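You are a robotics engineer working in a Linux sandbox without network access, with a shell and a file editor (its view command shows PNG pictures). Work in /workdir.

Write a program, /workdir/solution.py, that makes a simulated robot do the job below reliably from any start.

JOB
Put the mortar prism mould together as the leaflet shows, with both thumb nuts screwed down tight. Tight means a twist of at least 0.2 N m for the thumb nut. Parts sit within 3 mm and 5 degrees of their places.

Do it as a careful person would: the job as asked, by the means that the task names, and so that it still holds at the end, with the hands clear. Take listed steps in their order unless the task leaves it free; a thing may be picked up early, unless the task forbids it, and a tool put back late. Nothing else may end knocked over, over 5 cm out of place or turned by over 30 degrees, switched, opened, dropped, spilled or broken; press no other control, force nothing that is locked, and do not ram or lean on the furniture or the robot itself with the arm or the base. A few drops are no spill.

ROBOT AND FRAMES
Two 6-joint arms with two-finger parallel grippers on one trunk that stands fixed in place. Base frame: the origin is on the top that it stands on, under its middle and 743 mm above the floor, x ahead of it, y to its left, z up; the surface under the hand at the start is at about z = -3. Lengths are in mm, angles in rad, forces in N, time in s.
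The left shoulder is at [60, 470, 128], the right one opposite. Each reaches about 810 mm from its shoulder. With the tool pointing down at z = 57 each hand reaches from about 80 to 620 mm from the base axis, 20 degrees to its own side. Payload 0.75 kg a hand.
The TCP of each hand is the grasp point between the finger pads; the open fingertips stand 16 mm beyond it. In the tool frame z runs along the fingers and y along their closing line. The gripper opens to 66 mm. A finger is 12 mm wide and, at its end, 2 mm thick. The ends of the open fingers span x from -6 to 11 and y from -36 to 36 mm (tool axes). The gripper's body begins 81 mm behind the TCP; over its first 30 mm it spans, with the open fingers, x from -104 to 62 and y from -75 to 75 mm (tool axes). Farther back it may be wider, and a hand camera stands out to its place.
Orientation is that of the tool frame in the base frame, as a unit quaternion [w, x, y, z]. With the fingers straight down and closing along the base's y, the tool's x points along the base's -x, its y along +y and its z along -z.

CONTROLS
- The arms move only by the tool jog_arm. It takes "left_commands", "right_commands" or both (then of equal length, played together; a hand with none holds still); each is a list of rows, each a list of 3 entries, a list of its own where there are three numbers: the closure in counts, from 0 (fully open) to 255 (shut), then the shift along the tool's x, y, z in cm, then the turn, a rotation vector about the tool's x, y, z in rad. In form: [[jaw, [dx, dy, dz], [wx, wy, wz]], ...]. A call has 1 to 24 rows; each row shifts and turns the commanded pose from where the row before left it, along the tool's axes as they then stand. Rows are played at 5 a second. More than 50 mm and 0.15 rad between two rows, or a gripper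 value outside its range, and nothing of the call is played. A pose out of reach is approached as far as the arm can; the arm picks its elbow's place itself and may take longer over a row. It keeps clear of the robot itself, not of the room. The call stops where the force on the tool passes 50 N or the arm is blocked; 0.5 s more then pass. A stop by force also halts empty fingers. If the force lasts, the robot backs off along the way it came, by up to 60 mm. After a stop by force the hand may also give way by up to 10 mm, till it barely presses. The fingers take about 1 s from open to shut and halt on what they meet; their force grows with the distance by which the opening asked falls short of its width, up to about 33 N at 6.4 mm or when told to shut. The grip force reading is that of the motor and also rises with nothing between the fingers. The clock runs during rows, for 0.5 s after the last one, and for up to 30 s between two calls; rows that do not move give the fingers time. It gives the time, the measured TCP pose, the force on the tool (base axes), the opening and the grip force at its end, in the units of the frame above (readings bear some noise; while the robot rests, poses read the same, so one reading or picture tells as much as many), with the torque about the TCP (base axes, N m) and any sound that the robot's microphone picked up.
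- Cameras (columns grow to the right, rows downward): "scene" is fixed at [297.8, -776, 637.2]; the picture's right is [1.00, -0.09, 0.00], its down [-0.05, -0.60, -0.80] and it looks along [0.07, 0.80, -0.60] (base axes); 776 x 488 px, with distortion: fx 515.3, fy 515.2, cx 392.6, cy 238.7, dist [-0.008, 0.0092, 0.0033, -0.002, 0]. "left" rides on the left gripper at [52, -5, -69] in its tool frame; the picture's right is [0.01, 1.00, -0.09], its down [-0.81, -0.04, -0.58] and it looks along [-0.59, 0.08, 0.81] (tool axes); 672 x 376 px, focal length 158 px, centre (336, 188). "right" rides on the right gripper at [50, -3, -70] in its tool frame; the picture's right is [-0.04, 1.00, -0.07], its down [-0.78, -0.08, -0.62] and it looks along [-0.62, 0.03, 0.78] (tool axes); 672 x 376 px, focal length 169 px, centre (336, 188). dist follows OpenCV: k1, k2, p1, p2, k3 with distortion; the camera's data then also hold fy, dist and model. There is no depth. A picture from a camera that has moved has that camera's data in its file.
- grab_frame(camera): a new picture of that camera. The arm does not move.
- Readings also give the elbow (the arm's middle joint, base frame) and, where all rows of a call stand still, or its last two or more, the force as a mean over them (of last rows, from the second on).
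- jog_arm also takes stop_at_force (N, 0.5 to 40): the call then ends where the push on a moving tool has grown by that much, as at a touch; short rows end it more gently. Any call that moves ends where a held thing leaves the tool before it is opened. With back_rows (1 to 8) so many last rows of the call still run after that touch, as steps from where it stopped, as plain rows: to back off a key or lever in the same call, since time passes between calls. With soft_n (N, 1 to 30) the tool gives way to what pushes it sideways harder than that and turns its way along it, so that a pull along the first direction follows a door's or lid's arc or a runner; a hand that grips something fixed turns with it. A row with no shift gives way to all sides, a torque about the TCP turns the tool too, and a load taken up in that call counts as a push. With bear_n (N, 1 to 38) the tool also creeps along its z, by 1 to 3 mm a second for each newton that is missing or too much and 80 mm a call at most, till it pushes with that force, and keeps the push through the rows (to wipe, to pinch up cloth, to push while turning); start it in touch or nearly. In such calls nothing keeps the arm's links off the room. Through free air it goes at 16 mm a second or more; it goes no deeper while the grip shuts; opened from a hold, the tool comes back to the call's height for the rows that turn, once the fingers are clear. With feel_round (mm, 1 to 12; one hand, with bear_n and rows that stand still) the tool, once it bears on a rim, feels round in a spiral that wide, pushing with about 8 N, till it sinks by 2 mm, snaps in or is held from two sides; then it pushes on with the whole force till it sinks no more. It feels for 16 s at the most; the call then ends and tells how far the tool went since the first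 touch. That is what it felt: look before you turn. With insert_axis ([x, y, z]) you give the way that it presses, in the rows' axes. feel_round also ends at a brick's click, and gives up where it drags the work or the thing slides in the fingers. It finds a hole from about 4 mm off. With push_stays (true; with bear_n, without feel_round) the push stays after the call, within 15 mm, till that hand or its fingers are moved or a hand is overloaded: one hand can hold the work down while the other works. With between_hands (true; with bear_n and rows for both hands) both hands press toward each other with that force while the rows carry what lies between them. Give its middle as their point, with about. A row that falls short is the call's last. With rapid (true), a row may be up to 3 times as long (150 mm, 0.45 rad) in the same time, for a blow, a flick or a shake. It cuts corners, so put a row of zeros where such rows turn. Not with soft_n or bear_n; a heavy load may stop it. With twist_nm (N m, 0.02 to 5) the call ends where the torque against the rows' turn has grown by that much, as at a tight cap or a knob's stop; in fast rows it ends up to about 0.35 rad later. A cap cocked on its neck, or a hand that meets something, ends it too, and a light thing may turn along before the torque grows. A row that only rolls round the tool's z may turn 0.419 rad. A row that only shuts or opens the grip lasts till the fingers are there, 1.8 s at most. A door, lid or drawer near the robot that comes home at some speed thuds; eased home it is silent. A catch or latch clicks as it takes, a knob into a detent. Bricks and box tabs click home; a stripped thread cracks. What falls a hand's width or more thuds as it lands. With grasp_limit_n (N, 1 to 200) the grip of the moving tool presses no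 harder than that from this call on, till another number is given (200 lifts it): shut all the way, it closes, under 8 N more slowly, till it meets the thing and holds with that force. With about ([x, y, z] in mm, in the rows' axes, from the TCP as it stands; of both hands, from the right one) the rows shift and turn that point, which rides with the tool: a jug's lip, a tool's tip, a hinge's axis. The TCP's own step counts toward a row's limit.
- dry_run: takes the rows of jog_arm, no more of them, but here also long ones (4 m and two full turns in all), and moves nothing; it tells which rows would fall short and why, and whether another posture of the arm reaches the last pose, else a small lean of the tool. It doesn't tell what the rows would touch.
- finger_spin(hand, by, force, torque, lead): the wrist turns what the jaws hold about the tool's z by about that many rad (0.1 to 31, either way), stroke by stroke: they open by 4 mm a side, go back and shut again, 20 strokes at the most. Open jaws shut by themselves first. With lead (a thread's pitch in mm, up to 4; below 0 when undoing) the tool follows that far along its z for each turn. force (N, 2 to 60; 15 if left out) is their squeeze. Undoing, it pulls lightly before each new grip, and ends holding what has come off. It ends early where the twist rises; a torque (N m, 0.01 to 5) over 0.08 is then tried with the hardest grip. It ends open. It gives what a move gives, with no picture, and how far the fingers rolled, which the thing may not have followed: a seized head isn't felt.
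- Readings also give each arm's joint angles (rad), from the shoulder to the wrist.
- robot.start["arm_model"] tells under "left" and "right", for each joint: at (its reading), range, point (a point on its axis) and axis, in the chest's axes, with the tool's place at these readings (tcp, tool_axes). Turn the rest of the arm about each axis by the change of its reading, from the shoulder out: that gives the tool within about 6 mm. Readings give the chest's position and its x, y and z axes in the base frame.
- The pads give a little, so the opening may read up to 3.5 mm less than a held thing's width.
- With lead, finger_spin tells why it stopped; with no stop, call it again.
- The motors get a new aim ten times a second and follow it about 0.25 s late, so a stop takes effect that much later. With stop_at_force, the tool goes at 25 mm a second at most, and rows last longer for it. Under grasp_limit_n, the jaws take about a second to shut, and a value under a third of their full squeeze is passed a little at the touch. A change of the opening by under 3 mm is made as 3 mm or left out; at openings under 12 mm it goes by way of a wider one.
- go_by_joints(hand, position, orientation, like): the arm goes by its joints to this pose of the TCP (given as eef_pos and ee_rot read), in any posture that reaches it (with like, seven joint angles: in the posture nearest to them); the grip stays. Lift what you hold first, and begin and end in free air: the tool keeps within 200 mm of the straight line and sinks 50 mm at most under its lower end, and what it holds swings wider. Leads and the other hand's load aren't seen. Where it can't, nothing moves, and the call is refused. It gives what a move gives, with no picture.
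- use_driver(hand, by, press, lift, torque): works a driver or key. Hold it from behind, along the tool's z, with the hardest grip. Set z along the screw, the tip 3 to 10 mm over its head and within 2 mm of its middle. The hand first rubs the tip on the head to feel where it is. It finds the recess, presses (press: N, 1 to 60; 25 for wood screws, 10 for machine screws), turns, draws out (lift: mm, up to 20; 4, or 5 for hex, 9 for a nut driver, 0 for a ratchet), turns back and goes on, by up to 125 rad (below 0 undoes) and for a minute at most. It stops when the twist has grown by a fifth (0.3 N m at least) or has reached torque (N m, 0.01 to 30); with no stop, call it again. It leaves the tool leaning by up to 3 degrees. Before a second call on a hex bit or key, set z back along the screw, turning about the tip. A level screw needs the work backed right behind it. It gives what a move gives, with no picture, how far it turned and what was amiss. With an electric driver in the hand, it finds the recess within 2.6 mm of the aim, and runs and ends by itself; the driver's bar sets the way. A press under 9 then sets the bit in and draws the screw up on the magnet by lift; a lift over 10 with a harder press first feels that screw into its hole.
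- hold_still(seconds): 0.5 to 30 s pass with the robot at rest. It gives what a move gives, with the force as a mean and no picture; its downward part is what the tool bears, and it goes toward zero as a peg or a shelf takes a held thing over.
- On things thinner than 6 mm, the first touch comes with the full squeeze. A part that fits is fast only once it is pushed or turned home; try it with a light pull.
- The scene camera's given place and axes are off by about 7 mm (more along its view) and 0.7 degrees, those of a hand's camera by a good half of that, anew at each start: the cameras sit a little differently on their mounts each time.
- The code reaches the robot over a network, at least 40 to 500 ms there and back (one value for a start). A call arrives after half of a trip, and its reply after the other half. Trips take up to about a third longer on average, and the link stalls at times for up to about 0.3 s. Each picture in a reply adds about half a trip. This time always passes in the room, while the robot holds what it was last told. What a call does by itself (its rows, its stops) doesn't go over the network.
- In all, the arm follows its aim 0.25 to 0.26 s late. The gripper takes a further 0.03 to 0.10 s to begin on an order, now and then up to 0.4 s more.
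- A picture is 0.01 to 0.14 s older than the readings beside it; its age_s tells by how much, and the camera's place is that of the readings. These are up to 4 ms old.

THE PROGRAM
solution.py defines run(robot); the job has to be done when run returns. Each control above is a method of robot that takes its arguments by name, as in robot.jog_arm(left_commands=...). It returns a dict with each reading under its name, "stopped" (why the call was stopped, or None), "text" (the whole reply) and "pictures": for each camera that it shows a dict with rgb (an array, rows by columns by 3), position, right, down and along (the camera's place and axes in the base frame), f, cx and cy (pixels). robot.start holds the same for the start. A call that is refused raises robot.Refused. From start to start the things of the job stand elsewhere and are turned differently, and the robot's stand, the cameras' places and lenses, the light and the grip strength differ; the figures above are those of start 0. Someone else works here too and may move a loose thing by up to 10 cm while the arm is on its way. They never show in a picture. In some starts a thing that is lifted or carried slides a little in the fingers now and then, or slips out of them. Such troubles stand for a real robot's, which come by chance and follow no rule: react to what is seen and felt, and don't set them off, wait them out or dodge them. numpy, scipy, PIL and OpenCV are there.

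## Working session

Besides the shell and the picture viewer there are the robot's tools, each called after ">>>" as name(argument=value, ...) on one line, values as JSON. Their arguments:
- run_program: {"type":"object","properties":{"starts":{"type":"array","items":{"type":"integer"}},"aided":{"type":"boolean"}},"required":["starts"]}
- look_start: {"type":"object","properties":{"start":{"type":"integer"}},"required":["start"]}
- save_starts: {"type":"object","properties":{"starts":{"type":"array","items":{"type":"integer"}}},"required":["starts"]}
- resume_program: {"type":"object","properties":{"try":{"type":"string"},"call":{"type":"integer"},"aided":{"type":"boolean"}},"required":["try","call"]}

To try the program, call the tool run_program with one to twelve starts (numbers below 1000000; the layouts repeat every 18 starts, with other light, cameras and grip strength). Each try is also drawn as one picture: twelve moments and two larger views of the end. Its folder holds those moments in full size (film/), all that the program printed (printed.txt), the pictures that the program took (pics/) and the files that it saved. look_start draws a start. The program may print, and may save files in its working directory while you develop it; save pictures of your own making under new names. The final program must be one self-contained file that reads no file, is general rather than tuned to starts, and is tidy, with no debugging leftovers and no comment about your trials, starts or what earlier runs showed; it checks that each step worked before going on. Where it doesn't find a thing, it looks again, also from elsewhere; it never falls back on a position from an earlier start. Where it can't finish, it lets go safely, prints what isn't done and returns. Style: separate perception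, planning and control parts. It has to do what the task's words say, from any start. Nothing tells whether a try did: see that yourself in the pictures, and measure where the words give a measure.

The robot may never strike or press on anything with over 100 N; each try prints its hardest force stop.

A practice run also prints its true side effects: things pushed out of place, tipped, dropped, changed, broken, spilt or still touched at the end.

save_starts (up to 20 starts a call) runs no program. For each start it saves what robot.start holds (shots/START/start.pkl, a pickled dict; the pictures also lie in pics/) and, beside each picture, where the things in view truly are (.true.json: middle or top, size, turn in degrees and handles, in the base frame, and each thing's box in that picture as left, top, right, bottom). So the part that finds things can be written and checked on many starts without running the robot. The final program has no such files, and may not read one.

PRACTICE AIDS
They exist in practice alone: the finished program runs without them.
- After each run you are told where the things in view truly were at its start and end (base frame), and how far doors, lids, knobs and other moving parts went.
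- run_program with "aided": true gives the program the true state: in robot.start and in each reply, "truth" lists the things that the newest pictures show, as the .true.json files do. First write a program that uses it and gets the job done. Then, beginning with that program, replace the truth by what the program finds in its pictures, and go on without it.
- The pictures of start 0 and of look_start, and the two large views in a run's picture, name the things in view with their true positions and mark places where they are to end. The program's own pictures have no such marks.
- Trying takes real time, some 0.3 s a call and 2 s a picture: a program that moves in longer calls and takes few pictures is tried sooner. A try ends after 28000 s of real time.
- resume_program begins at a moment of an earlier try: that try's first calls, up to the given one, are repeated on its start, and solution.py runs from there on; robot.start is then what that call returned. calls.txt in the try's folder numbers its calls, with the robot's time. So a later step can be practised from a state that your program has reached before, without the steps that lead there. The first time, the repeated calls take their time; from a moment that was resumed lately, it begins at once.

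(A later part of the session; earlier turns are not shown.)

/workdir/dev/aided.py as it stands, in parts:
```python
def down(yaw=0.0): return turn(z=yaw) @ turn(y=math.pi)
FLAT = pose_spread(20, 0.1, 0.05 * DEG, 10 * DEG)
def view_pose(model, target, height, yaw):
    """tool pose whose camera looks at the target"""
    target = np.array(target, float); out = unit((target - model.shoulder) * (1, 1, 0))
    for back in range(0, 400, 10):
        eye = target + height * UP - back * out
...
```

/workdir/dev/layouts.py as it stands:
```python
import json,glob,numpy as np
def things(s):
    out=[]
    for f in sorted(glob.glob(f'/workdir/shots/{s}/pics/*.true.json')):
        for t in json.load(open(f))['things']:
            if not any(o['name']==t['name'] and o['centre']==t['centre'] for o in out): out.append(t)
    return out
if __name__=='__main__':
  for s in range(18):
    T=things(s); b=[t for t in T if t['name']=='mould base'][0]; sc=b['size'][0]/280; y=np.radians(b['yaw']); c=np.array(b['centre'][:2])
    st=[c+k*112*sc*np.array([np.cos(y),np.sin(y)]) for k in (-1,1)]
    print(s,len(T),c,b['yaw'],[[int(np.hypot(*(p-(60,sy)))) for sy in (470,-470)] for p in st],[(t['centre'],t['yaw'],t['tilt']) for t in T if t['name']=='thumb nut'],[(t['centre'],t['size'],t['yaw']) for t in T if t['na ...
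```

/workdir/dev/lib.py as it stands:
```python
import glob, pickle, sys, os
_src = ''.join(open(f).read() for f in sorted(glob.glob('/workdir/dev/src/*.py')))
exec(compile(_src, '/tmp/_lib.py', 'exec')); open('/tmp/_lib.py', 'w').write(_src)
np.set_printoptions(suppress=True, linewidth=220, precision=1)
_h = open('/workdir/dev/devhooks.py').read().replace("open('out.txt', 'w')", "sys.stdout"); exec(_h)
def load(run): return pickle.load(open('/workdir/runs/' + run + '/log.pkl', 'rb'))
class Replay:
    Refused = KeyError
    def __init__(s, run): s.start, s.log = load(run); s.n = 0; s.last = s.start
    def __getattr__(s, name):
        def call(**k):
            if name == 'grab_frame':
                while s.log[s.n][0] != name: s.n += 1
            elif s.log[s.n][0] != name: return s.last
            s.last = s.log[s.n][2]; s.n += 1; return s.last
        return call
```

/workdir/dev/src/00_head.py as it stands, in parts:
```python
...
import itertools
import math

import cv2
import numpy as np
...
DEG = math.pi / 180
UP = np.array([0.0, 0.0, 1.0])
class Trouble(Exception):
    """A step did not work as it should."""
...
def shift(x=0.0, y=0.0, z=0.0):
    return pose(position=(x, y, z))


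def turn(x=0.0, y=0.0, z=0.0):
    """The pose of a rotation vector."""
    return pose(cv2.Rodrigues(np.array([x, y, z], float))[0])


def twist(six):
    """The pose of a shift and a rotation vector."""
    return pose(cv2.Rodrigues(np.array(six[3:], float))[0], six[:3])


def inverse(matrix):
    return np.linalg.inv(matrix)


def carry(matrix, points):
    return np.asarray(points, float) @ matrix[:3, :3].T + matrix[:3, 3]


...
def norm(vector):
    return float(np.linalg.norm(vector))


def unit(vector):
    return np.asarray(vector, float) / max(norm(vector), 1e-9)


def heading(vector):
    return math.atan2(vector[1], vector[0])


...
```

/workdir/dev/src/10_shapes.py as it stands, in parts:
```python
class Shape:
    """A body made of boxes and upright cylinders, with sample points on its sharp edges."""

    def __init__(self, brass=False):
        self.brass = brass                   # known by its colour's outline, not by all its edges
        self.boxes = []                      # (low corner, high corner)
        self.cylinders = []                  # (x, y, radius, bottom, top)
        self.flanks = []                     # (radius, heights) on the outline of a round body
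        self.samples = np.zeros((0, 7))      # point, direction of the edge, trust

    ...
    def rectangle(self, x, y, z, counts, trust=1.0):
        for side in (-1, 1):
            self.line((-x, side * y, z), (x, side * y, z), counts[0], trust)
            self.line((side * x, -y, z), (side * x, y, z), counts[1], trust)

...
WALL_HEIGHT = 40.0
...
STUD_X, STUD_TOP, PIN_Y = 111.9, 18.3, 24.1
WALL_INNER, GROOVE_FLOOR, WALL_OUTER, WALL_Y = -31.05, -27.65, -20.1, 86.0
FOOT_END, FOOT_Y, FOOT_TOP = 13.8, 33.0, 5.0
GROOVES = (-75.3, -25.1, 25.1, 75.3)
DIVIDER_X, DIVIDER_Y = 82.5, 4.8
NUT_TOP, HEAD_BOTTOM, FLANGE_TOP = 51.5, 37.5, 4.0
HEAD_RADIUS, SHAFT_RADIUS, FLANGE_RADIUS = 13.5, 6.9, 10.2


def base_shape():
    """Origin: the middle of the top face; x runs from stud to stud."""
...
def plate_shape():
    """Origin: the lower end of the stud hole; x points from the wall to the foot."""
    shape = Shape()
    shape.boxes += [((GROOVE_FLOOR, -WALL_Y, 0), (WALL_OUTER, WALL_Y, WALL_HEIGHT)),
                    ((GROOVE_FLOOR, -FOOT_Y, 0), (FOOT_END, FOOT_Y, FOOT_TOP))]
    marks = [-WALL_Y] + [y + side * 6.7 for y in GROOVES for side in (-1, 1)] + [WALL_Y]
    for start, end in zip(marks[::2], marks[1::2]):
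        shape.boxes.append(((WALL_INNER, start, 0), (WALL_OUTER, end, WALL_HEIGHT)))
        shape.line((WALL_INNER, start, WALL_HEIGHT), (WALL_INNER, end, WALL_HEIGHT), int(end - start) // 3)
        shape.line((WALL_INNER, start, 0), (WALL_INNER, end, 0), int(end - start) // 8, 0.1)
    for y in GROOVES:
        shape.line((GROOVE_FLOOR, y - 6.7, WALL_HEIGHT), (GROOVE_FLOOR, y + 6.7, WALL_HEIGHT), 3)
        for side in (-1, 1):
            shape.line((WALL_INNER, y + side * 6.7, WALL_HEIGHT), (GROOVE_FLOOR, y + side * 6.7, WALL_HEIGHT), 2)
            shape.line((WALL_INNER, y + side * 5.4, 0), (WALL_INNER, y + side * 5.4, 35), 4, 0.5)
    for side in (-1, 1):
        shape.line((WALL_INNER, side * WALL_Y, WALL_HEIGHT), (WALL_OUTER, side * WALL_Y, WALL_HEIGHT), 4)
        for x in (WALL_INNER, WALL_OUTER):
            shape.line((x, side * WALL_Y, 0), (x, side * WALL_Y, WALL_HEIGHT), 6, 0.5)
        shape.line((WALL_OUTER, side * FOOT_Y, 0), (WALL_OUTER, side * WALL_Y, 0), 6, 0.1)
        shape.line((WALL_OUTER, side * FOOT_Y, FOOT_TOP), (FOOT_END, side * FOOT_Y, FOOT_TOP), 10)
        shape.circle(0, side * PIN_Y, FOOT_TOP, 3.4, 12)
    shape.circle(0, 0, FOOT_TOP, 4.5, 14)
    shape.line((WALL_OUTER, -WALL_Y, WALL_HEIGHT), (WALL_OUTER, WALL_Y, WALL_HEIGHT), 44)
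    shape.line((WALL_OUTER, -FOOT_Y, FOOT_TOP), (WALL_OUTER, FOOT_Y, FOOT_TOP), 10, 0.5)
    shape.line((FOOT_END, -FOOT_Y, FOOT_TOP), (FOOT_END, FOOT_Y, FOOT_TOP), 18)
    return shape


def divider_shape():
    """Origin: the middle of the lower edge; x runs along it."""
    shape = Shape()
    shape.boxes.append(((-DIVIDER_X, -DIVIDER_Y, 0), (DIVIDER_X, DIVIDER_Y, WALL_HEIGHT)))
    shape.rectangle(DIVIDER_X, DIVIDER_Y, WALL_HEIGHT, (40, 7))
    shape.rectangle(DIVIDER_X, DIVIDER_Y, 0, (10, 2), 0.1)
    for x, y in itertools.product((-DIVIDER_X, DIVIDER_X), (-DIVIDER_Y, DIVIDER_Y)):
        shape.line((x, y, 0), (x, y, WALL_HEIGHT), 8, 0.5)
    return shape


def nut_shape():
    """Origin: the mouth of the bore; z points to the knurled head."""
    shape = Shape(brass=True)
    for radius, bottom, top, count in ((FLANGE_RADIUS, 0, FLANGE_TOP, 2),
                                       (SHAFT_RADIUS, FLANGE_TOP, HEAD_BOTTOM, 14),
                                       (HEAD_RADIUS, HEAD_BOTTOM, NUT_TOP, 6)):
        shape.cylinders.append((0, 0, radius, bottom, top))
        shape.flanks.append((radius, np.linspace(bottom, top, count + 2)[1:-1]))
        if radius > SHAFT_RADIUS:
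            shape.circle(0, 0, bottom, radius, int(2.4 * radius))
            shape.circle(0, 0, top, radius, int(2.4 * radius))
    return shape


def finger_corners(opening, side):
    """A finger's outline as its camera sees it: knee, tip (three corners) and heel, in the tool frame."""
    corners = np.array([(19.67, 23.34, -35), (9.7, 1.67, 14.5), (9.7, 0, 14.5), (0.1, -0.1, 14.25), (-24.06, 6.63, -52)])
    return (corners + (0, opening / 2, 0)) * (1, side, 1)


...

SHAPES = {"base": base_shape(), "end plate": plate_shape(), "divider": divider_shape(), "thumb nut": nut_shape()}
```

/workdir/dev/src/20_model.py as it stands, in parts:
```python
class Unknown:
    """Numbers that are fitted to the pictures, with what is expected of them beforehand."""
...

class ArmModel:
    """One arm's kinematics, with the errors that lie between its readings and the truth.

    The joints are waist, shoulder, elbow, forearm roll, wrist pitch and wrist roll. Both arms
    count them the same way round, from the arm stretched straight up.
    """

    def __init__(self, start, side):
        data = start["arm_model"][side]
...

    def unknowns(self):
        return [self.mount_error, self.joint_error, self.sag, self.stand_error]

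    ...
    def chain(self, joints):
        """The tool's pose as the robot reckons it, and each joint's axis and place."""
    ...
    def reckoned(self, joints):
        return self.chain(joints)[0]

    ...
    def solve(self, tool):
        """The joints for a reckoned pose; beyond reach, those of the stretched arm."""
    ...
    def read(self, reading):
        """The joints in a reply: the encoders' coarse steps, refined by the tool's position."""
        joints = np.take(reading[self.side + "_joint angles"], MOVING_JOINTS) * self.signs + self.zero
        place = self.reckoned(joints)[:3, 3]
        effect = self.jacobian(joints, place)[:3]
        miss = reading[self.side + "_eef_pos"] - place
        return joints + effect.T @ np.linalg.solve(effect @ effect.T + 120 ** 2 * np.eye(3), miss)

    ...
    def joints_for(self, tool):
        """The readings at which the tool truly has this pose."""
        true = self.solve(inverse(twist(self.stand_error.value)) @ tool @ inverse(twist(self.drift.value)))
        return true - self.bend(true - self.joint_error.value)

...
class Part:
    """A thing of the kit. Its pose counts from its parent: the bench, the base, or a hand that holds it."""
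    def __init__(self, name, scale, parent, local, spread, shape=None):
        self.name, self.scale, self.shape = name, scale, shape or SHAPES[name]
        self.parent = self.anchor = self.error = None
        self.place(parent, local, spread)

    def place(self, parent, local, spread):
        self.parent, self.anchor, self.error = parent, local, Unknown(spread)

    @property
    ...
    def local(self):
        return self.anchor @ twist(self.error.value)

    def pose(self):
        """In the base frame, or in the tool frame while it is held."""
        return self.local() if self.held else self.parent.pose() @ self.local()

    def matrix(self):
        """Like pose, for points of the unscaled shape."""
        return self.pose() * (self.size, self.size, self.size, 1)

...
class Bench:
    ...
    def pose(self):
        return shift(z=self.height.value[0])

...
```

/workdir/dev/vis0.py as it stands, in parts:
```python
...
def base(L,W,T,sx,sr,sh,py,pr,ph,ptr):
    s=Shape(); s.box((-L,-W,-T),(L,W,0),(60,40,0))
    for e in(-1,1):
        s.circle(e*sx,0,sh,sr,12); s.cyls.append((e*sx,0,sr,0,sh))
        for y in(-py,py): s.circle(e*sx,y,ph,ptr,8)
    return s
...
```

```bash
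cd /workdir/dev; python3 - <<'E'
import re
def sub(p,a,b):
    s=open(p).read(); assert s.count(a)==1,(p,a,s.count(a)); open(p,'w').write(s.replace(a,b))
sub('src/00_head.py','''def twist(six):''','''def down(yaw=0.0):
    """A tool that points straight down."""
    return turn(z=yaw) @ turn(y=math.pi)


def twist(six):''')
sub('src/00_head.py','import math\n','import math\nfrom collections import namedtuple\n')
sub('src/10_shapes.py','''    def __init__(self, brass=False):
''','''    def __init__(self, middle=(0, 0, 0), brass=False):
        self.middle = np.array(middle, float)
''')
sub('src/10_shapes.py','''foot."""
    shape = Shape()''','''foot."""
    shape = Shape((WALL_OUTER, 0, WALL_HEIGHT / 2))''')
sub('src/10_shapes.py','''along it."""
    shape = Shape()''','''along it."""
    shape = Shape((0, 0, WALL_HEIGHT / 2))''')
sub('src/10_shapes.py','Shape(brass=True)','Shape((0, 0, NUT_TOP / 2), brass=True)')
sub('src/10_shapes.py','''def finger_corners(''','''def leaflet_shape():
    """Origin: the middle of the lower edge; y runs up the sheet. The box includes its stand."""
    shape = Shape((0, LEAFLET_LENGTH / 2, 0))
    shape.boxes.append(((-LEAFLET_X, 0, -150), (LEAFLET_X, LEAFLET_LENGTH, 0)))
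    shape.rectangle(LEAFLET_X, LEAFLET_LENGTH / 2, 0, (50, 40))
    shape.samples[:, :3] += shape.middle
    return shape


def block_shape(low, high):
    shape = Shape(np.add(low, high) / 2)
    shape.boxes.append((low, high))
    return shape


def post_shape(radius, height):
    shape = Shape((0, 0, height / 2))
    shape.cylinders.append((0, 0, radius, 0, height))
    return shape


def finger_corners(''')
sub('src/10_shapes.py','''= 13.5, 6.9, 10.2
''','''= 13.5, 6.9, 10.2
LEAFLET_X, LEAFLET_LENGTH, LEAFLET_SLOPE = 210.0, 327.0, 54 * DEG
''')
sub('src/10_shapes.py','''SHAPES = {"base": base_shape(), "end plate": plate_shape(), "divider": divider_shape(), "thumb nut": nut_shape()}
''','''BASE, PLATE, DIVIDER, NUT, LEAFLET = "base", "end plate", "divider", "thumb nut", "leaflet"
SHAPES = {BASE: base_shape(), PLATE: plate_shape(), DIVIDER: divider_shape(), NUT: nut_shape(), LEAFLET: leaflet_shape()}
GRIP_WIDTH = {PLATE: WALL_OUTER - WALL_INNER, DIVIDER: 2 * DIVIDER_Y, NUT: 2 * HEAD_RADIUS}
WEIGHT = {PLATE: 6.3, DIVIDER: 5.0, NUT: 1.0}
''')
sub('src/20_model.py','''        self.parent = self.anchor = self.error = None
        self.place(parent, local, spread)

    def place(self, parent, local, spread):
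        self.parent, self.anchor, self.error = parent, local, Unknown(spread)
''','''        self.parent = self.pivot = self.anchor = self.error = None
        self.place(parent, local, spread)

    def place(self, parent, local, spread):
        """The spread counts along the parent's axes, and about the part's middle or the TCP that holds it."""
        self.parent, self.error = parent, Unknown(spread)
        self.pivot = np.eye(4) if self.held else shift(*carry(local, self.size * self.shape.middle))
        self.anchor = inverse(self.pivot) @ local
''')
sub('src/20_model.py','return self.anchor @ twist(self.error.value)','return self.pivot @ twist(self.error.value) @ self.anchor')
sub('src/20_model.py','''    def unknowns(self):
        return [self.error, self.scale]''','''    def middle(self):
        return carry(self.matrix(), self.shape.middle)

    def outline(self):
        return carry(self.matrix(), self.shape.samples[::3, :3])

    def distance(self, points):
        return self.size * self.shape.distance(carry(inverse(self.matrix()), points))

    def unknowns(self):
        return [self.error, self.scale]''')
E
cat > edit.py <<'E'
def sub(p,a,b):
    p='/workdir/dev/'+p; s=open(p).read(); assert s.count(a)==1,(p,a,s.count(a)); open(p,'w').write(s.replace(a,b))
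E
cat > src/50_plan.py <<'E'
# ======================================================================================
# Planning
# ======================================================================================

# A place for a part: its pose on the parent, and the height over it from which something guides it.
Place = namedtuple("Place", "parent local entry")
# One hand takes a part by a grasp (the tool's pose in the part's frame) and sets it on a place.
Move = namedtuple("Move", "side part grasp place")

HOVER, LOW_HOVER = 75.0, 45.0
MOVE_COST = 4.0


def place_pose(place):
    return place.parent.pose() @ place.local


def plate_seats(base):
    return [Place(base, turn(z=yaw) @ shift(STUD_X * base.size), 20 * base.size) for yaw in (0, math.pi)]


def nut_seats(base):
    return [Place(base, seat.local @ shift(z=FOOT_TOP * base.size), 15 * base.size) for seat in plate_seats(base)]


def divider_seats(base):
    return [Place(base, shift(y=y * base.size), WALL_HEIGHT * base.size) for y in GROOVES]


def approach_opening(part):
    return GRIP_WIDTH[part.name] * part.size + (16 if part.name == NUT else 24)


def nut_grasp(size, yaw, tilt):
    """Taken from straight above, the head lies at the fingertips, so that they turn clear of the wall."""
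    head = shift(z=size * (NUT_TOP + HEAD_BOTTOM) / 2)
    return head @ down(yaw) @ turn(y=tilt) @ (shift(z=-10) if abs(tilt) < 30 * DEG else shift(-2, 0, -6))


def grasps(part, where):
    """The ways to hold a part that rests in this pose: (kind, grasp, dislike).

    Grasps of one kind hold the part alike, since they differ only by its symmetry.
    """
    if part.name == NUT:
        lying = abs(where[2, 2]) < 0.8
        for tilt in (0, 10, -10, 20, -20, 45, -45, 52, -52, 60, -60, 75, -75, 90, -90, 110, -110):
            for yaw in np.linspace(0, 2 * math.pi, 2 if lying else 12, endpoint=False):
                yield tilt, nut_grasp(part.size, yaw + heading(where[2]) * lying, tilt * DEG), 0.0
        return
    wall = shift((WALL_INNER + WALL_OUTER) / 2 * part.size * (part.name == PLATE), 0, (WALL_HEIGHT - 6) * part.size)
    for flip, tilt in itertools.product((-1, 1), range(-40, 41, 10)):
        grasp = wall @ down(flip * math.pi / 2) @ turn(y=tilt * DEG) @ shift(-3)
        yield (flip * (part.name == PLATE), tilt), grasp, ((tilt - 15) / 35) ** 2


def hand_balls(opening):
    """Balls (x, y, z, radius) in the tool frame that cover fingers, rail, camera and housing."""
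    balls = []
    for z, back, front, thick in ((14, -3, 10, 2), (7, -5, 11, 5), (0, -6, 13, 8), (-10, -9, 15, 12),
                                  (-22, -13, 17, 18), (-35, -18, 20, 23), (-50, -24, 32, 23), (-65, -26, 45, 23)):
        for x in np.linspace(back, front, 2 + (front - back) // 15):
            balls += [(x, side * (opening / 2 + y), z, 1.5 - z / 15) for side in (-1, 1) for y in (0, thick)]
    balls += [(x, y, -96, 24) for x in (-12, 18) for y in range(-60, 61, 24)]
    balls += [(56, y, -77, 22) for y in (-12, 12)]
    balls += [(-90, 0, -108, 28), (-82, 0, -135, 38), (-50, 0, -125, 34), (0, 0, -135, 45), (0, 0, -170, 45)]
    return np.array(balls)


class Planner:
    """Chooses hands, grasps, stops on the way and paths that keep clear of everything."""

    def __init__(self, scene, models):
        self.scene, self.models = scene, models

    def room(self, model, postures, balls, ignored=None):
        """For each posture, the gap between the arm with these balls on its tool and the nearest thing."""
        points = []
        for joints in postures:
            elbow, wrist = model.chain(joints)[2][[2, 4]]
            points.append(np.vstack([carry(model.tool(joints), balls[:, :3]), np.linspace(wrist, elbow, 7)]))
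        points = np.vstack(points)
        gaps = [thing.distance(points) for thing in self.scene.obstacles() if thing is not ignored]
        gaps = np.min(gaps + [points[:, 2] - self.scene.bench.height.value], 0)
        return (gaps.reshape(len(postures), -1) - np.r_[balls[:, 3], [45] * 7]).min(1)

    @staticmethod
    def headroom(model, tool):
        """How far the tool can go straight up."""
        for height in np.arange(HOVER, 0, -10):
            if model.leeway(model.joints_for(shift(z=height) @ tool)) > 0:
                return height
        return 0.0

    def holds(self, part, place):
        """The best hold of each hand and kind on a part at this place: {(side, kind): (cost, grasp)}."""
        where, balls, best = place_pose(place), hand_balls(approach_opening(part)), {}
        choices = [(kind, grasp, dislike) for kind, grasp, dislike in grasps(part, where) if (where @ grasp)[2, 2] < -0.4]
        if part.name == NUT and place.entry:
            choices = [(tilt, grasp, 1.5 * math.sqrt(abs(tilt))) for tilt, grasp, _ in choices if abs(tilt) < 30]
        for side, model in self.models.items():
            found, postures = [], []
            for kind, grasp, dislike in choices:
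                if norm(carry(where @ grasp, (0, 0, -model.lengths[2])) - model.shoulder) > sum(model.lengths[:2]) + 20:
                    continue
                path = [model.joints_for(shift(z=z) @ where @ grasp) for z in (0, max(LOW_HOVER, place.entry + 20))]
                leeway = min(model.leeway(joints) for joints in path)
                if leeway > 0.02:
                    strain = WEIGHT[part.name] / 6 * (norm((where[:3, 3] - model.shoulder)[:2]) / 600) ** 4
                    found.append((kind, grasp, dislike + strain + 4 * math.exp(-leeway / 0.18)))
                    postures += path
            gaps = self.room(model, postures, balls, part).reshape(-1, 2).min(1) if found else []
            for (kind, grasp, cost), gap in zip(found, gaps):
                cost += 2 * math.exp(-gap / 3)
                if gap > -7 and cost < best.get((side, kind), (math.inf,))[0]:
                    best[side, kind] = cost, grasp
        return best

    def rests(self, part, count):
        """Free places to set a part down, so as to take it anew or with the other hand."""
        scene, random = self.scene, np.random.default_rng(0)
        upright = [np.eye(4)] + [scene.lying_nut()] * (part.name == NUT)
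        places = [Place(scene.base, shift(x, y), 0) for x in (-25, 25) for y in (-55, 0, 55) if part.name == NUT]
        for _ in range(60 * count):
            x, y, yaw = random.uniform(110, 480), random.normal(0, 150), random.uniform(0, 2 * math.pi)
            places.append(Place(scene.bench, shift(x, y) @ turn(z=yaw) @ upright[len(places) % len(upright)], 0))

        def is_free(place):
            points = carry(place_pose(place), part.size * part.shape.samples[::3, :3])
            return all(thing.distance(points).min() > 22 for thing in scene.obstacles() if thing not in (part, place.parent))

        return list(itertools.islice(filter(is_free, places), count))

    def route(self, part, start, goals):
        """The cheapest way to bring a part to one of the goals: its cost and its moves."""
        places = [start] + goals
        holds = [self.holds(part, place) for place in places]
        cost, moves = self.cheapest(part, places, holds, len(goals))
        if cost > 2 * MOVE_COST + 2 and holds[0] and any(holds[1:]):
            rests = self.rests(part, 40)
            cost, moves = self.cheapest(part, places + rests, holds + [self.holds(part, r) for r in rests], len(goals))
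        return cost, moves

    @staticmethod
    def cheapest(part, places, holds, goal_count):
        """Dijkstra's search from the first place to one of the goals, which come next in the list."""
        frontier, closed = {0: (0.0, [])}, set()
        while frontier:
            here = min(frontier, key=lambda index: frontier[index][0])
            cost, moves = frontier.pop(here)
            if 0 < here <= goal_count:
                return cost, moves
            closed.add(here)
            for there in set(range(len(places))) - closed:
                for key in holds[here].keys() & holds[there].keys():
                    (taking, grasp), (setting, other) = holds[here][key], holds[there][key]
                    total = cost + MOVE_COST + taking + setting
                    if total < frontier.get(there, (math.inf,))[0]:
                        place = places[there]._replace(local=places[there].local @ other @ inverse(grasp))
                        frontier[there] = total, moves + [Move(key[0], part, grasp, place)]
        return math.inf, []

    @staticmethod
    def gate(model, joints, height, radius):
        """The posture with the tool raised to a height and the wrist drawn in to a radius."""
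        tool = model.reckoned(joints)
        out = (carry(tool, (0, 0, -model.lengths[2])) - model.shoulder) * (1, 1, 0)
        step = UP * max(20, height - tool[2, 3]) - unit(out) * max(0, norm(out) - radius)
        return model.solve(shift(*step) @ tool).clip(model.limits[:, 0] + 0.1, model.limits[:, 1] - 0.1)

    def path(self, model, start, end, opening, load):
        """Postures that lead from start to end with room to spare."""
        balls = hand_balls(opening)
        if load:
            balls = np.vstack([balls, np.pad(load.outline(), ((0, 0), (0, 1)))])
        paths = [[end]]
        for height, radius in ((140, 540), (170, 470), (210, 380), (260, 480), (150, 300)):
            first, last = (self.gate(model, joints, height, radius) for joints in (start, end))
            paths += [[first, end], [last, end], [first, last, end]]
        at_ends, best = self.room(model, [start, end], balls), (-math.inf, None)
        for path in paths:
            postures = np.vstack([np.linspace(a, b, 3 + int(joint_distance(a, b) / 30)) for a, b in zip([start] + path, path)])
            if min(model.leeway(joints) for joints in path[:-1] or [end]) < min(0, model.leeway(end)):
                continue
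            wanted = [min(25, at_ends[0] - 3 + 0.1 * joint_distance(start, joints),
                          at_ends[1] - 3 + 0.1 * joint_distance(end, joints)) for joints in postures]
            spare = (self.room(model, postures, balls) - wanted).min()
            if spare >= 0:
                return path
            best = max(best, (spare, path), key=lambda outcome: outcome[0])
        if best[0] < -18:
            raise Trouble(f"the {model.side} arm has no free way")
        return best[1]


E
cat > plan0.py <<'E'
from lib import *
import layouts, time
class Sc:
    def obstacles(s): return s.parts+s.fixtures
    def lying_nut(s): return shift(z=12.3*s.scale.value[0])@turn(y=85*DEG)@shift(z=-25.7*s.scale.value[0])
def world(n, nutflip=0):
    st=pickle.load(open(f'/workdir/shots/{n}/start.pkl','rb')); T=layouts.things(n); S=Sc(); S.bench=Bench(); b=[t for t in T if t['name']=='mould base'][0]
    s=b['size'][0]/280; S.scale=Unknown(.05,s); S.bench.height.value[0]=z0=b['foot_top_z'][0]; S.parts=[]; one=Unknown(1,1); F=np.ones(6)
    S.fixtures=[Part('mast',one,S.bench,shift(0,10),F,post_shape(58,60)),Part('mast',one,S.bench,shift(45,10)@turn(y=-.337),F,post_shape(30,600))]
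    for t in T:
        P=shift(*t['centre'][:2])@turn(z=t['yaw']*DEG)
        if t['name']=='mould base': S.base=Part(BASE,S.scale,S.bench,P@shift(z=12*s),F); S.parts.append(S.base)
        if t['name']=='end plate': S.parts.append(Part(PLATE,S.scale,S.bench,P@shift(8.6*s),F))
        if t['name']=='mould divider': S.parts.append(Part(DIVIDER,S.scale,S.bench,P@shift(z=9*s),F))
        if t['name']=='thumb nut': S.parts.append(Part(NUT,S.scale,S.bench,P@shift(z=t['centre'][2]-z0)@turn(z=nutflip*math.pi/2)@turn(y=t['tilt']*DEG)@shift(z=-25.7*s),F))
        if t['name']=='leaflet': S.fixtures.append(Part(LEAFLET,Unknown(1,t['size'][0]/420),S.bench,P@shift(y=-t['size'][1]/2)@turn(x=LEAFLET_SLOPE),F))
    D=[p for p in S.parts if p.name==DIVIDER]; c=np.mean([p.middle() for p in D],0)
    S.fixtures.append(Part('rack',S.scale,S.bench,shift(c[0],c[1])@pose(D[0].pose()[:3,:3]),F,block_shape((-80,-92,0),(180,92,6))))
    return S,{k:ArmModel(st,k) for k in ('left','right')}
def show(P,part,goals):
    t=time.time(); c,ms=P.route(part,Place(part.parent,part.local(),0),goals)
    print('   ',part.name,part.middle()[:2].round(),'%.1f'%c,[(m.side[0],round(math.degrees(math.atan2(m.grasp[2,0],-m.grasp[2,2]))),place_pose(m.place)[:3,3].round().tolist()) for m in ms],'%.1fs'%(time.time()-t))
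    if ms: part.place(ms[-1].place.parent,ms[-1].place.local,np.ones(6))
if __name__=='__main__':
  for n in map(int,sys.argv[1:]) if sys.argv[1:] else range(18):
    S,M=world(n,n); P=Planner(S,M); print(n)
    for name,seats in ((PLATE,plate_seats),(NUT,nut_seats),(DIVIDER,divider_seats)):
        for part,seat in zip(sorted([p for p in S.parts if p.name==name],key=lambda p:p.middle()[1]),sorted(seats(S.base),key=lambda p:place_pose(p)[1,3])): show(P,part,[seat])
E
python3 - <<'E'
from edit import sub
sub('src/20_model.py','''class ArmModel:''','''def joint_distance(start, end):
    """About how far the arm's parts go between two postures."""
    return norm((end - start) * (550, 450, 350, 250, 250, 290))


class ArmModel:''')
E
python3 plan0.py
```

```text
0
    end plate [ 379. -361.] 6.5 [('r', 0, [242.0, 50.0, 8.0])] 0.0s
    end plate [ 373. -164.] 8.3 [('r', 30, [456.0, 58.0, 8.0])] 0.0s
    thumb nut [290. 360.] 9.9 [('l', -60, [324.0, 53.0, 8.0]), ('l', 0, [242.0, 50.0, 13.0])] 4.0s
    thumb nut [250. 405.] 12.5 [('l', -45, [125.0, 93.0, -3.0]), ('l', 0, [456.0, 58.0, 13.0])] 3.9s
    divider [305. 184.] 5.1 [('l', 20, [352.0, -18.0, 8.0])] 0.0s
    divider [301. 228.] 4.9 [('l', 20, [350.0, 30.0, 8.0])] 0.0s
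    divider [298. 271.] 4.7 [('l', 10, [348.0, 78.0, 8.0])] 0.0s
    divider [294. 315.] 4.5 [('l', 10, [346.0, 126.0, 8.0])] 0.0s
1
    end plate [ 250. -499.] 5.0 [('r', 10, [249.0, -126.0, 3.0])] 0.0s
    end plate [ 277. -372.] 5.6 [('r', 10, [481.0, -110.0, 3.0])] 0.0s
    thumb nut [278.  19.] 9.0 [('r', 45, [406.0, -466.0, -9.0]), ('r', 0, [249.0, -126.0, 9.0])] 3.9s
    thumb nut [533.  73.] 10.9 [('l', -45, [133.0, -71.0, -9.0]), ('r', 0, [481.0, -110.0, 9.0])] 3.9s
    divider [257.  61.] 5.7 [('r', 20, [370.0, -196.0, 3.0])] 0.0s
    divider [259. 109.] 6.3 [('r', 20, [367.0, -144.0, 3.0])] 0.0s
    divider [273. 157.] 6.1 [('l', 30, [363.0, -92.0, 3.0])] 0.0s
    divider [264. 204.] 5.2 [('l', 20, [360.0, -40.0, 3.0])] 0.0s
2
    end plate [ 274. -388.] 5.6 [('r', 0, [165.0, 19.0, 6.0])] 0.0s
    end plate [ 338. -191.] 6.7 [('r', 20, [385.0, 49.0, 6.0])] 0.0s
    thumb nut [478.  46.] 16.3 [('l', 110, [458.0, 112.0, 4.0]), ('r', -45, [310.0, -160.0, -6.0]), ('r', 0, [165.0, 19.0, 11.0])] 4.4s
    thumb nut [488. 188.] 9.5 [('l', -60, [250.0, 31.0, 6.0]), ('l', 0, [385.0, 49.0, 11.0])] 4.2s
    divider [284. 203.] 5.7 [('l', 20, [285.0, -40.0, 6.0])] 0.1s
    divider [283. 248.] 5.0 [('l', 10, [278.0, 9.0, 6.0])] 0.0s
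    divider [281. 293.] 4.6 [('l', 10, [272.0, 59.0, 6.0])] 0.0s
    divider [279. 339.] 4.4 [('l', 10, [265.0, 108.0, 6.0])] 0.0s
3
    end plate [ 355. -417.] 6.2 [('r', 20, [485.0, -22.0, 13.0])] 0.0s
    end plate [ 353. -226.] 5.8 [('r', 0, [255.0, 22.0, 13.0])] 0.0s
    thumb nut [502. 275.] 19.1 [('l', -52, [133.0, -71.0, 0.0]), ('r', 20, [485.0, -22.0, 18.0])] 4.1s
    thumb nut [539. 382.] 11.0 [('l', -60, [125.0, 93.0, 0.0]), ('l', 0, [255.0, 22.0, 18.0])] 4.2s
    divider [320. 203.] 6.0 [('l', 30, [355.0, -78.0, 13.0])] 0.0s
    divider [318. 252.] 5.2 [('l', 20, [365.0, -26.0, 13.0])] 0.0s
    divider [315. 300.] 4.8 [('l', 20, [375.0, 26.0, 13.0])] 0.0s
    divider [313. 348.] 4.7 [('l', 20, [385.0, 78.0, 13.0])] 0.0s
4
    end plate [ 370. -318.] 6.6 [('r', 10, [125.0, 26.0, 3.0])] 0.0s
    end plate [ 406. -193.] 6.6 [('r', 10, [331.0, 52.0, 3.0])] 0.0s
    thumb nut [475. 157.] 15.0 [('l', 90, [347.0, 212.0, 1.0]), ('l', -45, [196.0, 91.0, 3.0]), ('l', 0, [125.0, 26.0, 8.0])] 4.5s
    thumb nut [517. 356.] 12.2 [('l', 60, [196.0, 91.0, 3.0]), ('l', 0, [331.0, 52.0, 8.0])] 4.4s
    divider [313. 268.] 5.4 [('l', 0, [237.0, -30.0, 3.0])] 0.0s
    divider [309. 310.] 4.7 [('l', 10, [231.0, 16.0, 3.0])] 0.0s
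    divider [306. 353.] 4.5 [('l', 10, [225.0, 62.0, 3.0])] 0.0s
    divider [302. 396.] 4.4 [('l', 10, [219.0, 108.0, 3.0])] 0.0s
5
    end plate [ 139. -261.] 4.8 [('r', 10, [233.0, -123.0, 7.0])] 0.0s
    end plate [ 380. -234.] 7.4 [('r', 30, [253.0, 111.0, 7.0])] 0.0s
    thumb nut [423.  27.] 9.3 [('l', -60, [186.0, -26.0, 7.0]), ('r', 0, [233.0, -123.0, 12.0])] 4.5s
    thumb nut [540. 421.] 9.7 [('l', -60, [183.0, 181.0, -6.0]), ('l', 0, [253.0, 111.0, 12.0])] 4.5s
    divider [315. 223.] 4.9 [('l', 20, [322.0, -13.0, 7.0])] 0.1s
    divider [319. 271.] 4.7 [('l', 20, [269.0, -8.0, 7.0])] 0.1s
    divider [323. 319.] 4.6 [('l', 20, [217.0, -4.0, 7.0])] 0.1s
    divider [327. 367.] 4.6 [('l', 20, [164.0, 1.0, 7.0])] 0.1s
6
    end plate [ 334. -418.] 6.9 [('r', 10, [489.0, -61.0, 6.0])] 0.0s
    end plate [ 188. -278.] 6.0 [('r', 0, [289.0, 11.0, 6.0])] 0.0s
    thumb nut [237. 340.] 17.5 [('l', -60, [234.0, 59.0, -5.0]), ('r', 10, [489.0, -61.0, 11.0])] 3.9s
    thumb nut [431. 360.] 9.3 [('l', -60, [234.0, 59.0, -5.0]), ('l', 0, [289.0, 11.0, 11.0])] 4.0s
    divider [326. 145.] 7.7 [('l', 30, [364.0, -92.0, 6.0])] 0.0s
    divider [325. 189.] 6.1 [('l', 30, [381.0, -47.0, 6.0])] 0.0s
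    divider [323. 232.] 5.3 [('l', 20, [397.0, -3.0, 6.0])] 0.0s
    divider [322. 276.] 5.0 [('l', 20, [414.0, 42.0, 6.0])] 0.0s
7
    end plate [ 216. -437.] 6.0 [('r', 0, [428.0, -104.0, 9.0])] 0.0s
    end plate [ 369. -291.] 6.0 [('r', 0, [260.0, 26.0, 9.0])] 0.0s
    thumb nut [384. 297.] 9.0 [('l', -45, [290.0, -67.0, 9.0]), ('r', 0, [428.0, -104.0, 14.0])] 4.2s
    thumb nut [251. 340.] 14.7 [('l', -90, [96.0, 135.0, 8.0]), ('l', -60, [453.0, 253.0, -2.0]), ('l', 0, [260.0, 26.0, 14.0])] 3.9s
    divider [236. 140.] 6.6 [('r', 20, [300.0, -95.0, 9.0])] 0.0s
    divider [232. 184.] 6.0 [('l', 20, [329.0, -58.0, 9.0])] 0.0s
    divider [228. 228.] 5.3 [('l', 20, [359.0, -20.0, 9.0])] 0.0s
    divider [229. 271.] 5.1 [('l', 20, [388.0, 17.0, 9.0])] 0.0s
8
    end plate [ 345. -373.] 5.4 [('r', 10, [399.0, -129.0, 5.0])] 0.0s
    end plate [ 334. -280.] 5.7 [('r', 0, [221.0, 5.0, 5.0])] 0.0s
    thumb nut [519. 174.] 11.1 [('l', -45, [290.0, -47.0, 5.0]), ('r', 0, [399.0, -129.0, 10.0])] 4.9s
    thumb nut [383. 337.] 9.3 [('l', -60, [192.0, 97.0, -7.0]), ('l', 0, [221.0, 5.0, 10.0])] 4.9s
    divider [311. 145.] 7.1 [('r', 30, [265.0, -122.0, 5.0])] 0.0s
    divider [311. 190.] 6.0 [('l', 30, [295.0, -82.0, 5.0])] 0.0s
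    divider [311. 236.] 5.3 [('l', 20, [325.0, -42.0, 5.0])] 0.0s
    divider [306. 283.] 5.0 [('l', 20, [355.0, -2.0, 5.0])] 0.0s
9
    end plate [ 267. -390.] 4.7 [('r', 10, [304.0, -218.0, 7.0])] 0.0s
    end plate [ 263. -316.] 5.7 [('r', 10, [324.0, 22.0, 7.0])] 0.0s
    thumb nut [401.  84.] 11.4 [('l', -45, [261.0, -68.0, 7.0]), ('r', 0, [304.0, -218.0, 12.0])] 3.9s
    thumb nut [180. 304.] 12.9 [('l', -60, [453.0, 253.0, -6.0]), ('l', 0, [324.0, 22.0, 12.0])] 3.8s
    divider [230. 125.] 6.2 [('r', 20, [395.0, -105.0, 7.0])] 0.0s
    divider [228. 174.] 6.8 [('r', 30, [341.0, -100.0, 7.0])] 0.0s
    divider [232. 225.] 6.7 [('l', 30, [287.0, -96.0, 7.0])] 0.0s
    divider [224. 273.] 5.7 [('l', 30, [233.0, -91.0, 7.0])] 0.0s
10
    end plate [ 170. -229.] 5.9 [('r', 10, [404.0, -4.0, 8.0])] 0.0s
    end plate [ 404. -187.] 5.7 [('r', 0, [178.0, 4.0, 8.0])] 0.0s
    thumb nut [509. 249.] 16.1 [('l', 60, [266.0, 1.0, 8.0]), ('r', 10, [404.0, -4.0, 13.0])] 5.0s
    thumb nut [229. 423.] 11.5 [('l', -60, [268.0, 56.0, 8.0]), ('l', 0, [178.0, 4.0, 13.0])] 5.1s
    divider [297. 211.] 5.3 [('l', 20, [288.0, -76.0, 8.0])] 0.0s
    divider [299. 258.] 4.9 [('l', 20, [290.0, -25.0, 8.0])] 0.0s
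    divider [302. 304.] 4.8 [('l', 20, [292.0, 25.0, 8.0])] 0.0s
    divider [304. 350.] 4.6 [('l', 10, [294.0, 76.0, 8.0])] 0.0s
11
    end plate [ 356. -280.] 5.2 [('r', 10, [159.0, -133.0, 4.0])] 0.0s
    end plate [ 211. -243.] 6.1 [('r', 10, [167.0, 79.0, 4.0])] 0.1s
    thumb nut [366. 229.] 8.9 [('l', -60, [107.0, -50.0, 4.0]), ('r', 0, [159.0, -133.0, 9.0])] 4.4s
    thumb nut [276. 365.] 9.0 [('l', -60, [453.0, 253.0, -7.0]), ('l', 0, [167.0, 79.0, 9.0])] 4.4s
    divider [193. 161.] 4.9 [('l', 20, [234.0, -29.0, 4.0])] 0.1s
    divider [192. 205.] 4.8 [('l', 10, [187.0, -28.0, 4.0])] 0.1s
    divider [191. 249.] 4.7 [('l', 10, [139.0, -26.0, 4.0])] 0.1s
    divider [190. 293.] 4.7 [('l', 20, [92.0, -25.0, 4.0])] 0.1s
12
    end plate [ 257. -510.] 5.0 [('r', 10, [414.0, -276.0, 11.0])] 0.0s
    end plate [ 356. -373.] 5.5 [('r', 10, [402.0, -44.0, 11.0])] 0.0s
    thumb nut [576. 133.] inf [] 0.1s
    thumb nut [183. 330.] 9.5 [('l', -45, [133.0, -71.0, -1.0]), ('r', 0, [402.0, -44.0, 17.0])] 3.9s
    divider [308.  69.] 5.4 [('r', 20, [330.0, -164.0, 11.0])] 0.0s
    divider [306. 116.] 6.5 [('r', 30, [382.0, -161.0, 11.0])] 0.0s
    divider [304. 164.] 8.3 [('r', 40, [434.0, -159.0, 11.0])] 0.0s
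    divider [302. 212.] 9.8 [('l', 10, [145.0, 13.0, -1.0]), ('r', 10, [486.0, -156.0, 11.0])] 1.2s
13
    end plate [ 375. -447.] 5.0 [('r', 10, [356.0, -234.0, 10.0])] 0.0s
    end plate [ 243. -341.] 5.5 [('r', 10, [356.0, -2.0, 10.0])] 0.0s
    thumb nut [371.  84.] 9.2 [('l', -60, [133.0, -71.0, -2.0]), ('r', 0, [356.0, -234.0, 16.0])] 3.5s
    thumb nut [366. 176.] 13.2 [('l', 60, [301.0, -143.0, 10.0]), ('r', 0, [356.0, -2.0, 16.0])] 3.5s
    divider [220.  86.] 5.9 [('r', 20, [434.0, -118.0, 10.0])] 0.0s
    divider [217. 134.] 6.3 [('r', 20, [382.0, -118.0, 10.0])] 0.0s
    divider [214. 181.] 7.1 [('r', 30, [330.0, -118.0, 10.0])] 0.0s
    divider [212. 229.] 9.2 [('l', 20, [110.0, -11.0, -2.0]), ('r', 10, [278.0, -118.0, 10.0])] 1.2s
14
    end plate [ 344. -277.] 5.4 [('r', 10, [204.0, -83.0, 7.0])] 0.0s
    end plate [ 471. -138.] 13.7 [('r', -10, [390.0, 30.0, -4.0]), ('l', 0, [250.0, 119.0, 7.0])] 0.8s
    thumb nut [438. 209.] 11.0 [('l', -60, [168.0, 6.0, 7.0]), ('r', 0, [204.0, -83.0, 12.0])] 4.4s
    thumb nut [475. 303.] 15.4 [('l', -60, [407.0, 148.0, -4.0]), ('l', 0, [250.0, 119.0, 12.0])] 4.3s
    divider [301. 233.] 4.8 [('l', 20, [295.0, 2.0, 7.0])] 0.1s
    divider [296. 276.] 4.6 [('l', 20, [250.0, 13.0, 7.0])] 0.1s
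    divider [292. 318.] 4.6 [('l', 20, [204.0, 23.0, 7.0])] 0.1s
    divider [287. 361.] 4.5 [('l', 20, [159.0, 34.0, 7.0])] 0.1s
15
    end plate [ 219. -342.] 5.1 [('r', 10, [207.0, -191.0, 8.0])] 0.0s
    end plate [495. -41.] 11.4 [('l', -30, [181.0, 23.0, 8.0])] 0.8s
    thumb nut [488. 283.] 9.9 [('l', -60, [252.0, -102.0, 8.0]), ('r', 0, [207.0, -191.0, 12.0])] 4.1s
    thumb nut [289. 382.] 8.9 [('l', -52, [125.0, 93.0, -4.0]), ('l', 0, [181.0, 23.0, 12.0])] 4.1s
    divider [289. 185.] 6.2 [('l', 10, [122.0, -93.0, 8.0])] 0.1s
    divider [288. 229.] 6.0 [('l', 20, [170.0, -87.0, 8.0])] 0.1s
    divider [287. 274.] 5.9 [('l', 20, [218.0, -81.0, 8.0])] 0.0s
    divider [278. 318.] 6.1 [('l', 30, [266.0, -75.0, 8.0])] 0.0s
16
    end plate [ 279. -258.] 5.7 [('r', 0, [116.0, 43.0, 10.0])] 0.0s
    end plate [ 436. -182.] 9.5 [('r', -20, [334.0, 85.0, 10.0])] 0.0s
    thumb nut [453. -10.] 10.0 [('l', 60, [239.0, 123.0, 10.0]), ('l', 0, [116.0, 43.0, 15.0])] 4.2s
    thumb nut [481. 430.] 10.1 [('l', -45, [239.0, 123.0, 10.0]), ('l', 0, [334.0, 85.0, 15.0])] 4.3s
    divider [314. 247.] 5.1 [('l', 10, [239.0, -10.0, 10.0])] 0.0s
    divider [302. 294.] 4.6 [('l', 10, [230.0, 39.0, 10.0])] 0.0s
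    divider [301. 339.] 4.4 [('l', 10, [220.0, 89.0, 10.0])] 0.0s
    divider [301. 385.] 4.3 [('l', 10, [211.0, 138.0, 10.0])] 0.0s
17
    end plate [ 197. -366.] 7.1 [('r', 0, [431.0, -44.0, 3.0])] 0.0s
    end plate [ 241. -165.] 7.5 [('r', 10, [265.0, 90.0, 3.0])] 0.0s
    thumb nut [499. 248.] 16.3 [('l', -90, [95.0, -68.0, 2.0]), ('r', -45, [133.0, -71.0, -8.0]), ('r', 0, [431.0, -44.0, 8.0])] 4.5s
    thumb nut [446. 411.] 9.1 [('l', -60, [125.0, 93.0, -8.0]), ('l', 0, [265.0, 90.0, 8.0])] 4.6s
    divider [303. 226.] 5.1 [('l', 20, [303.0, -33.0, 3.0])] 0.0s
    divider [307. 270.] 4.9 [('l', 20, [333.0, 4.0, 3.0])] 0.0s
    divider [311. 313.] 4.8 [('l', 20, [363.0, 42.0, 3.0])] 0.0s
    divider [319. 357.] 4.8 [('l', 20, [393.0, 79.0, 3.0])] 0.0s
```

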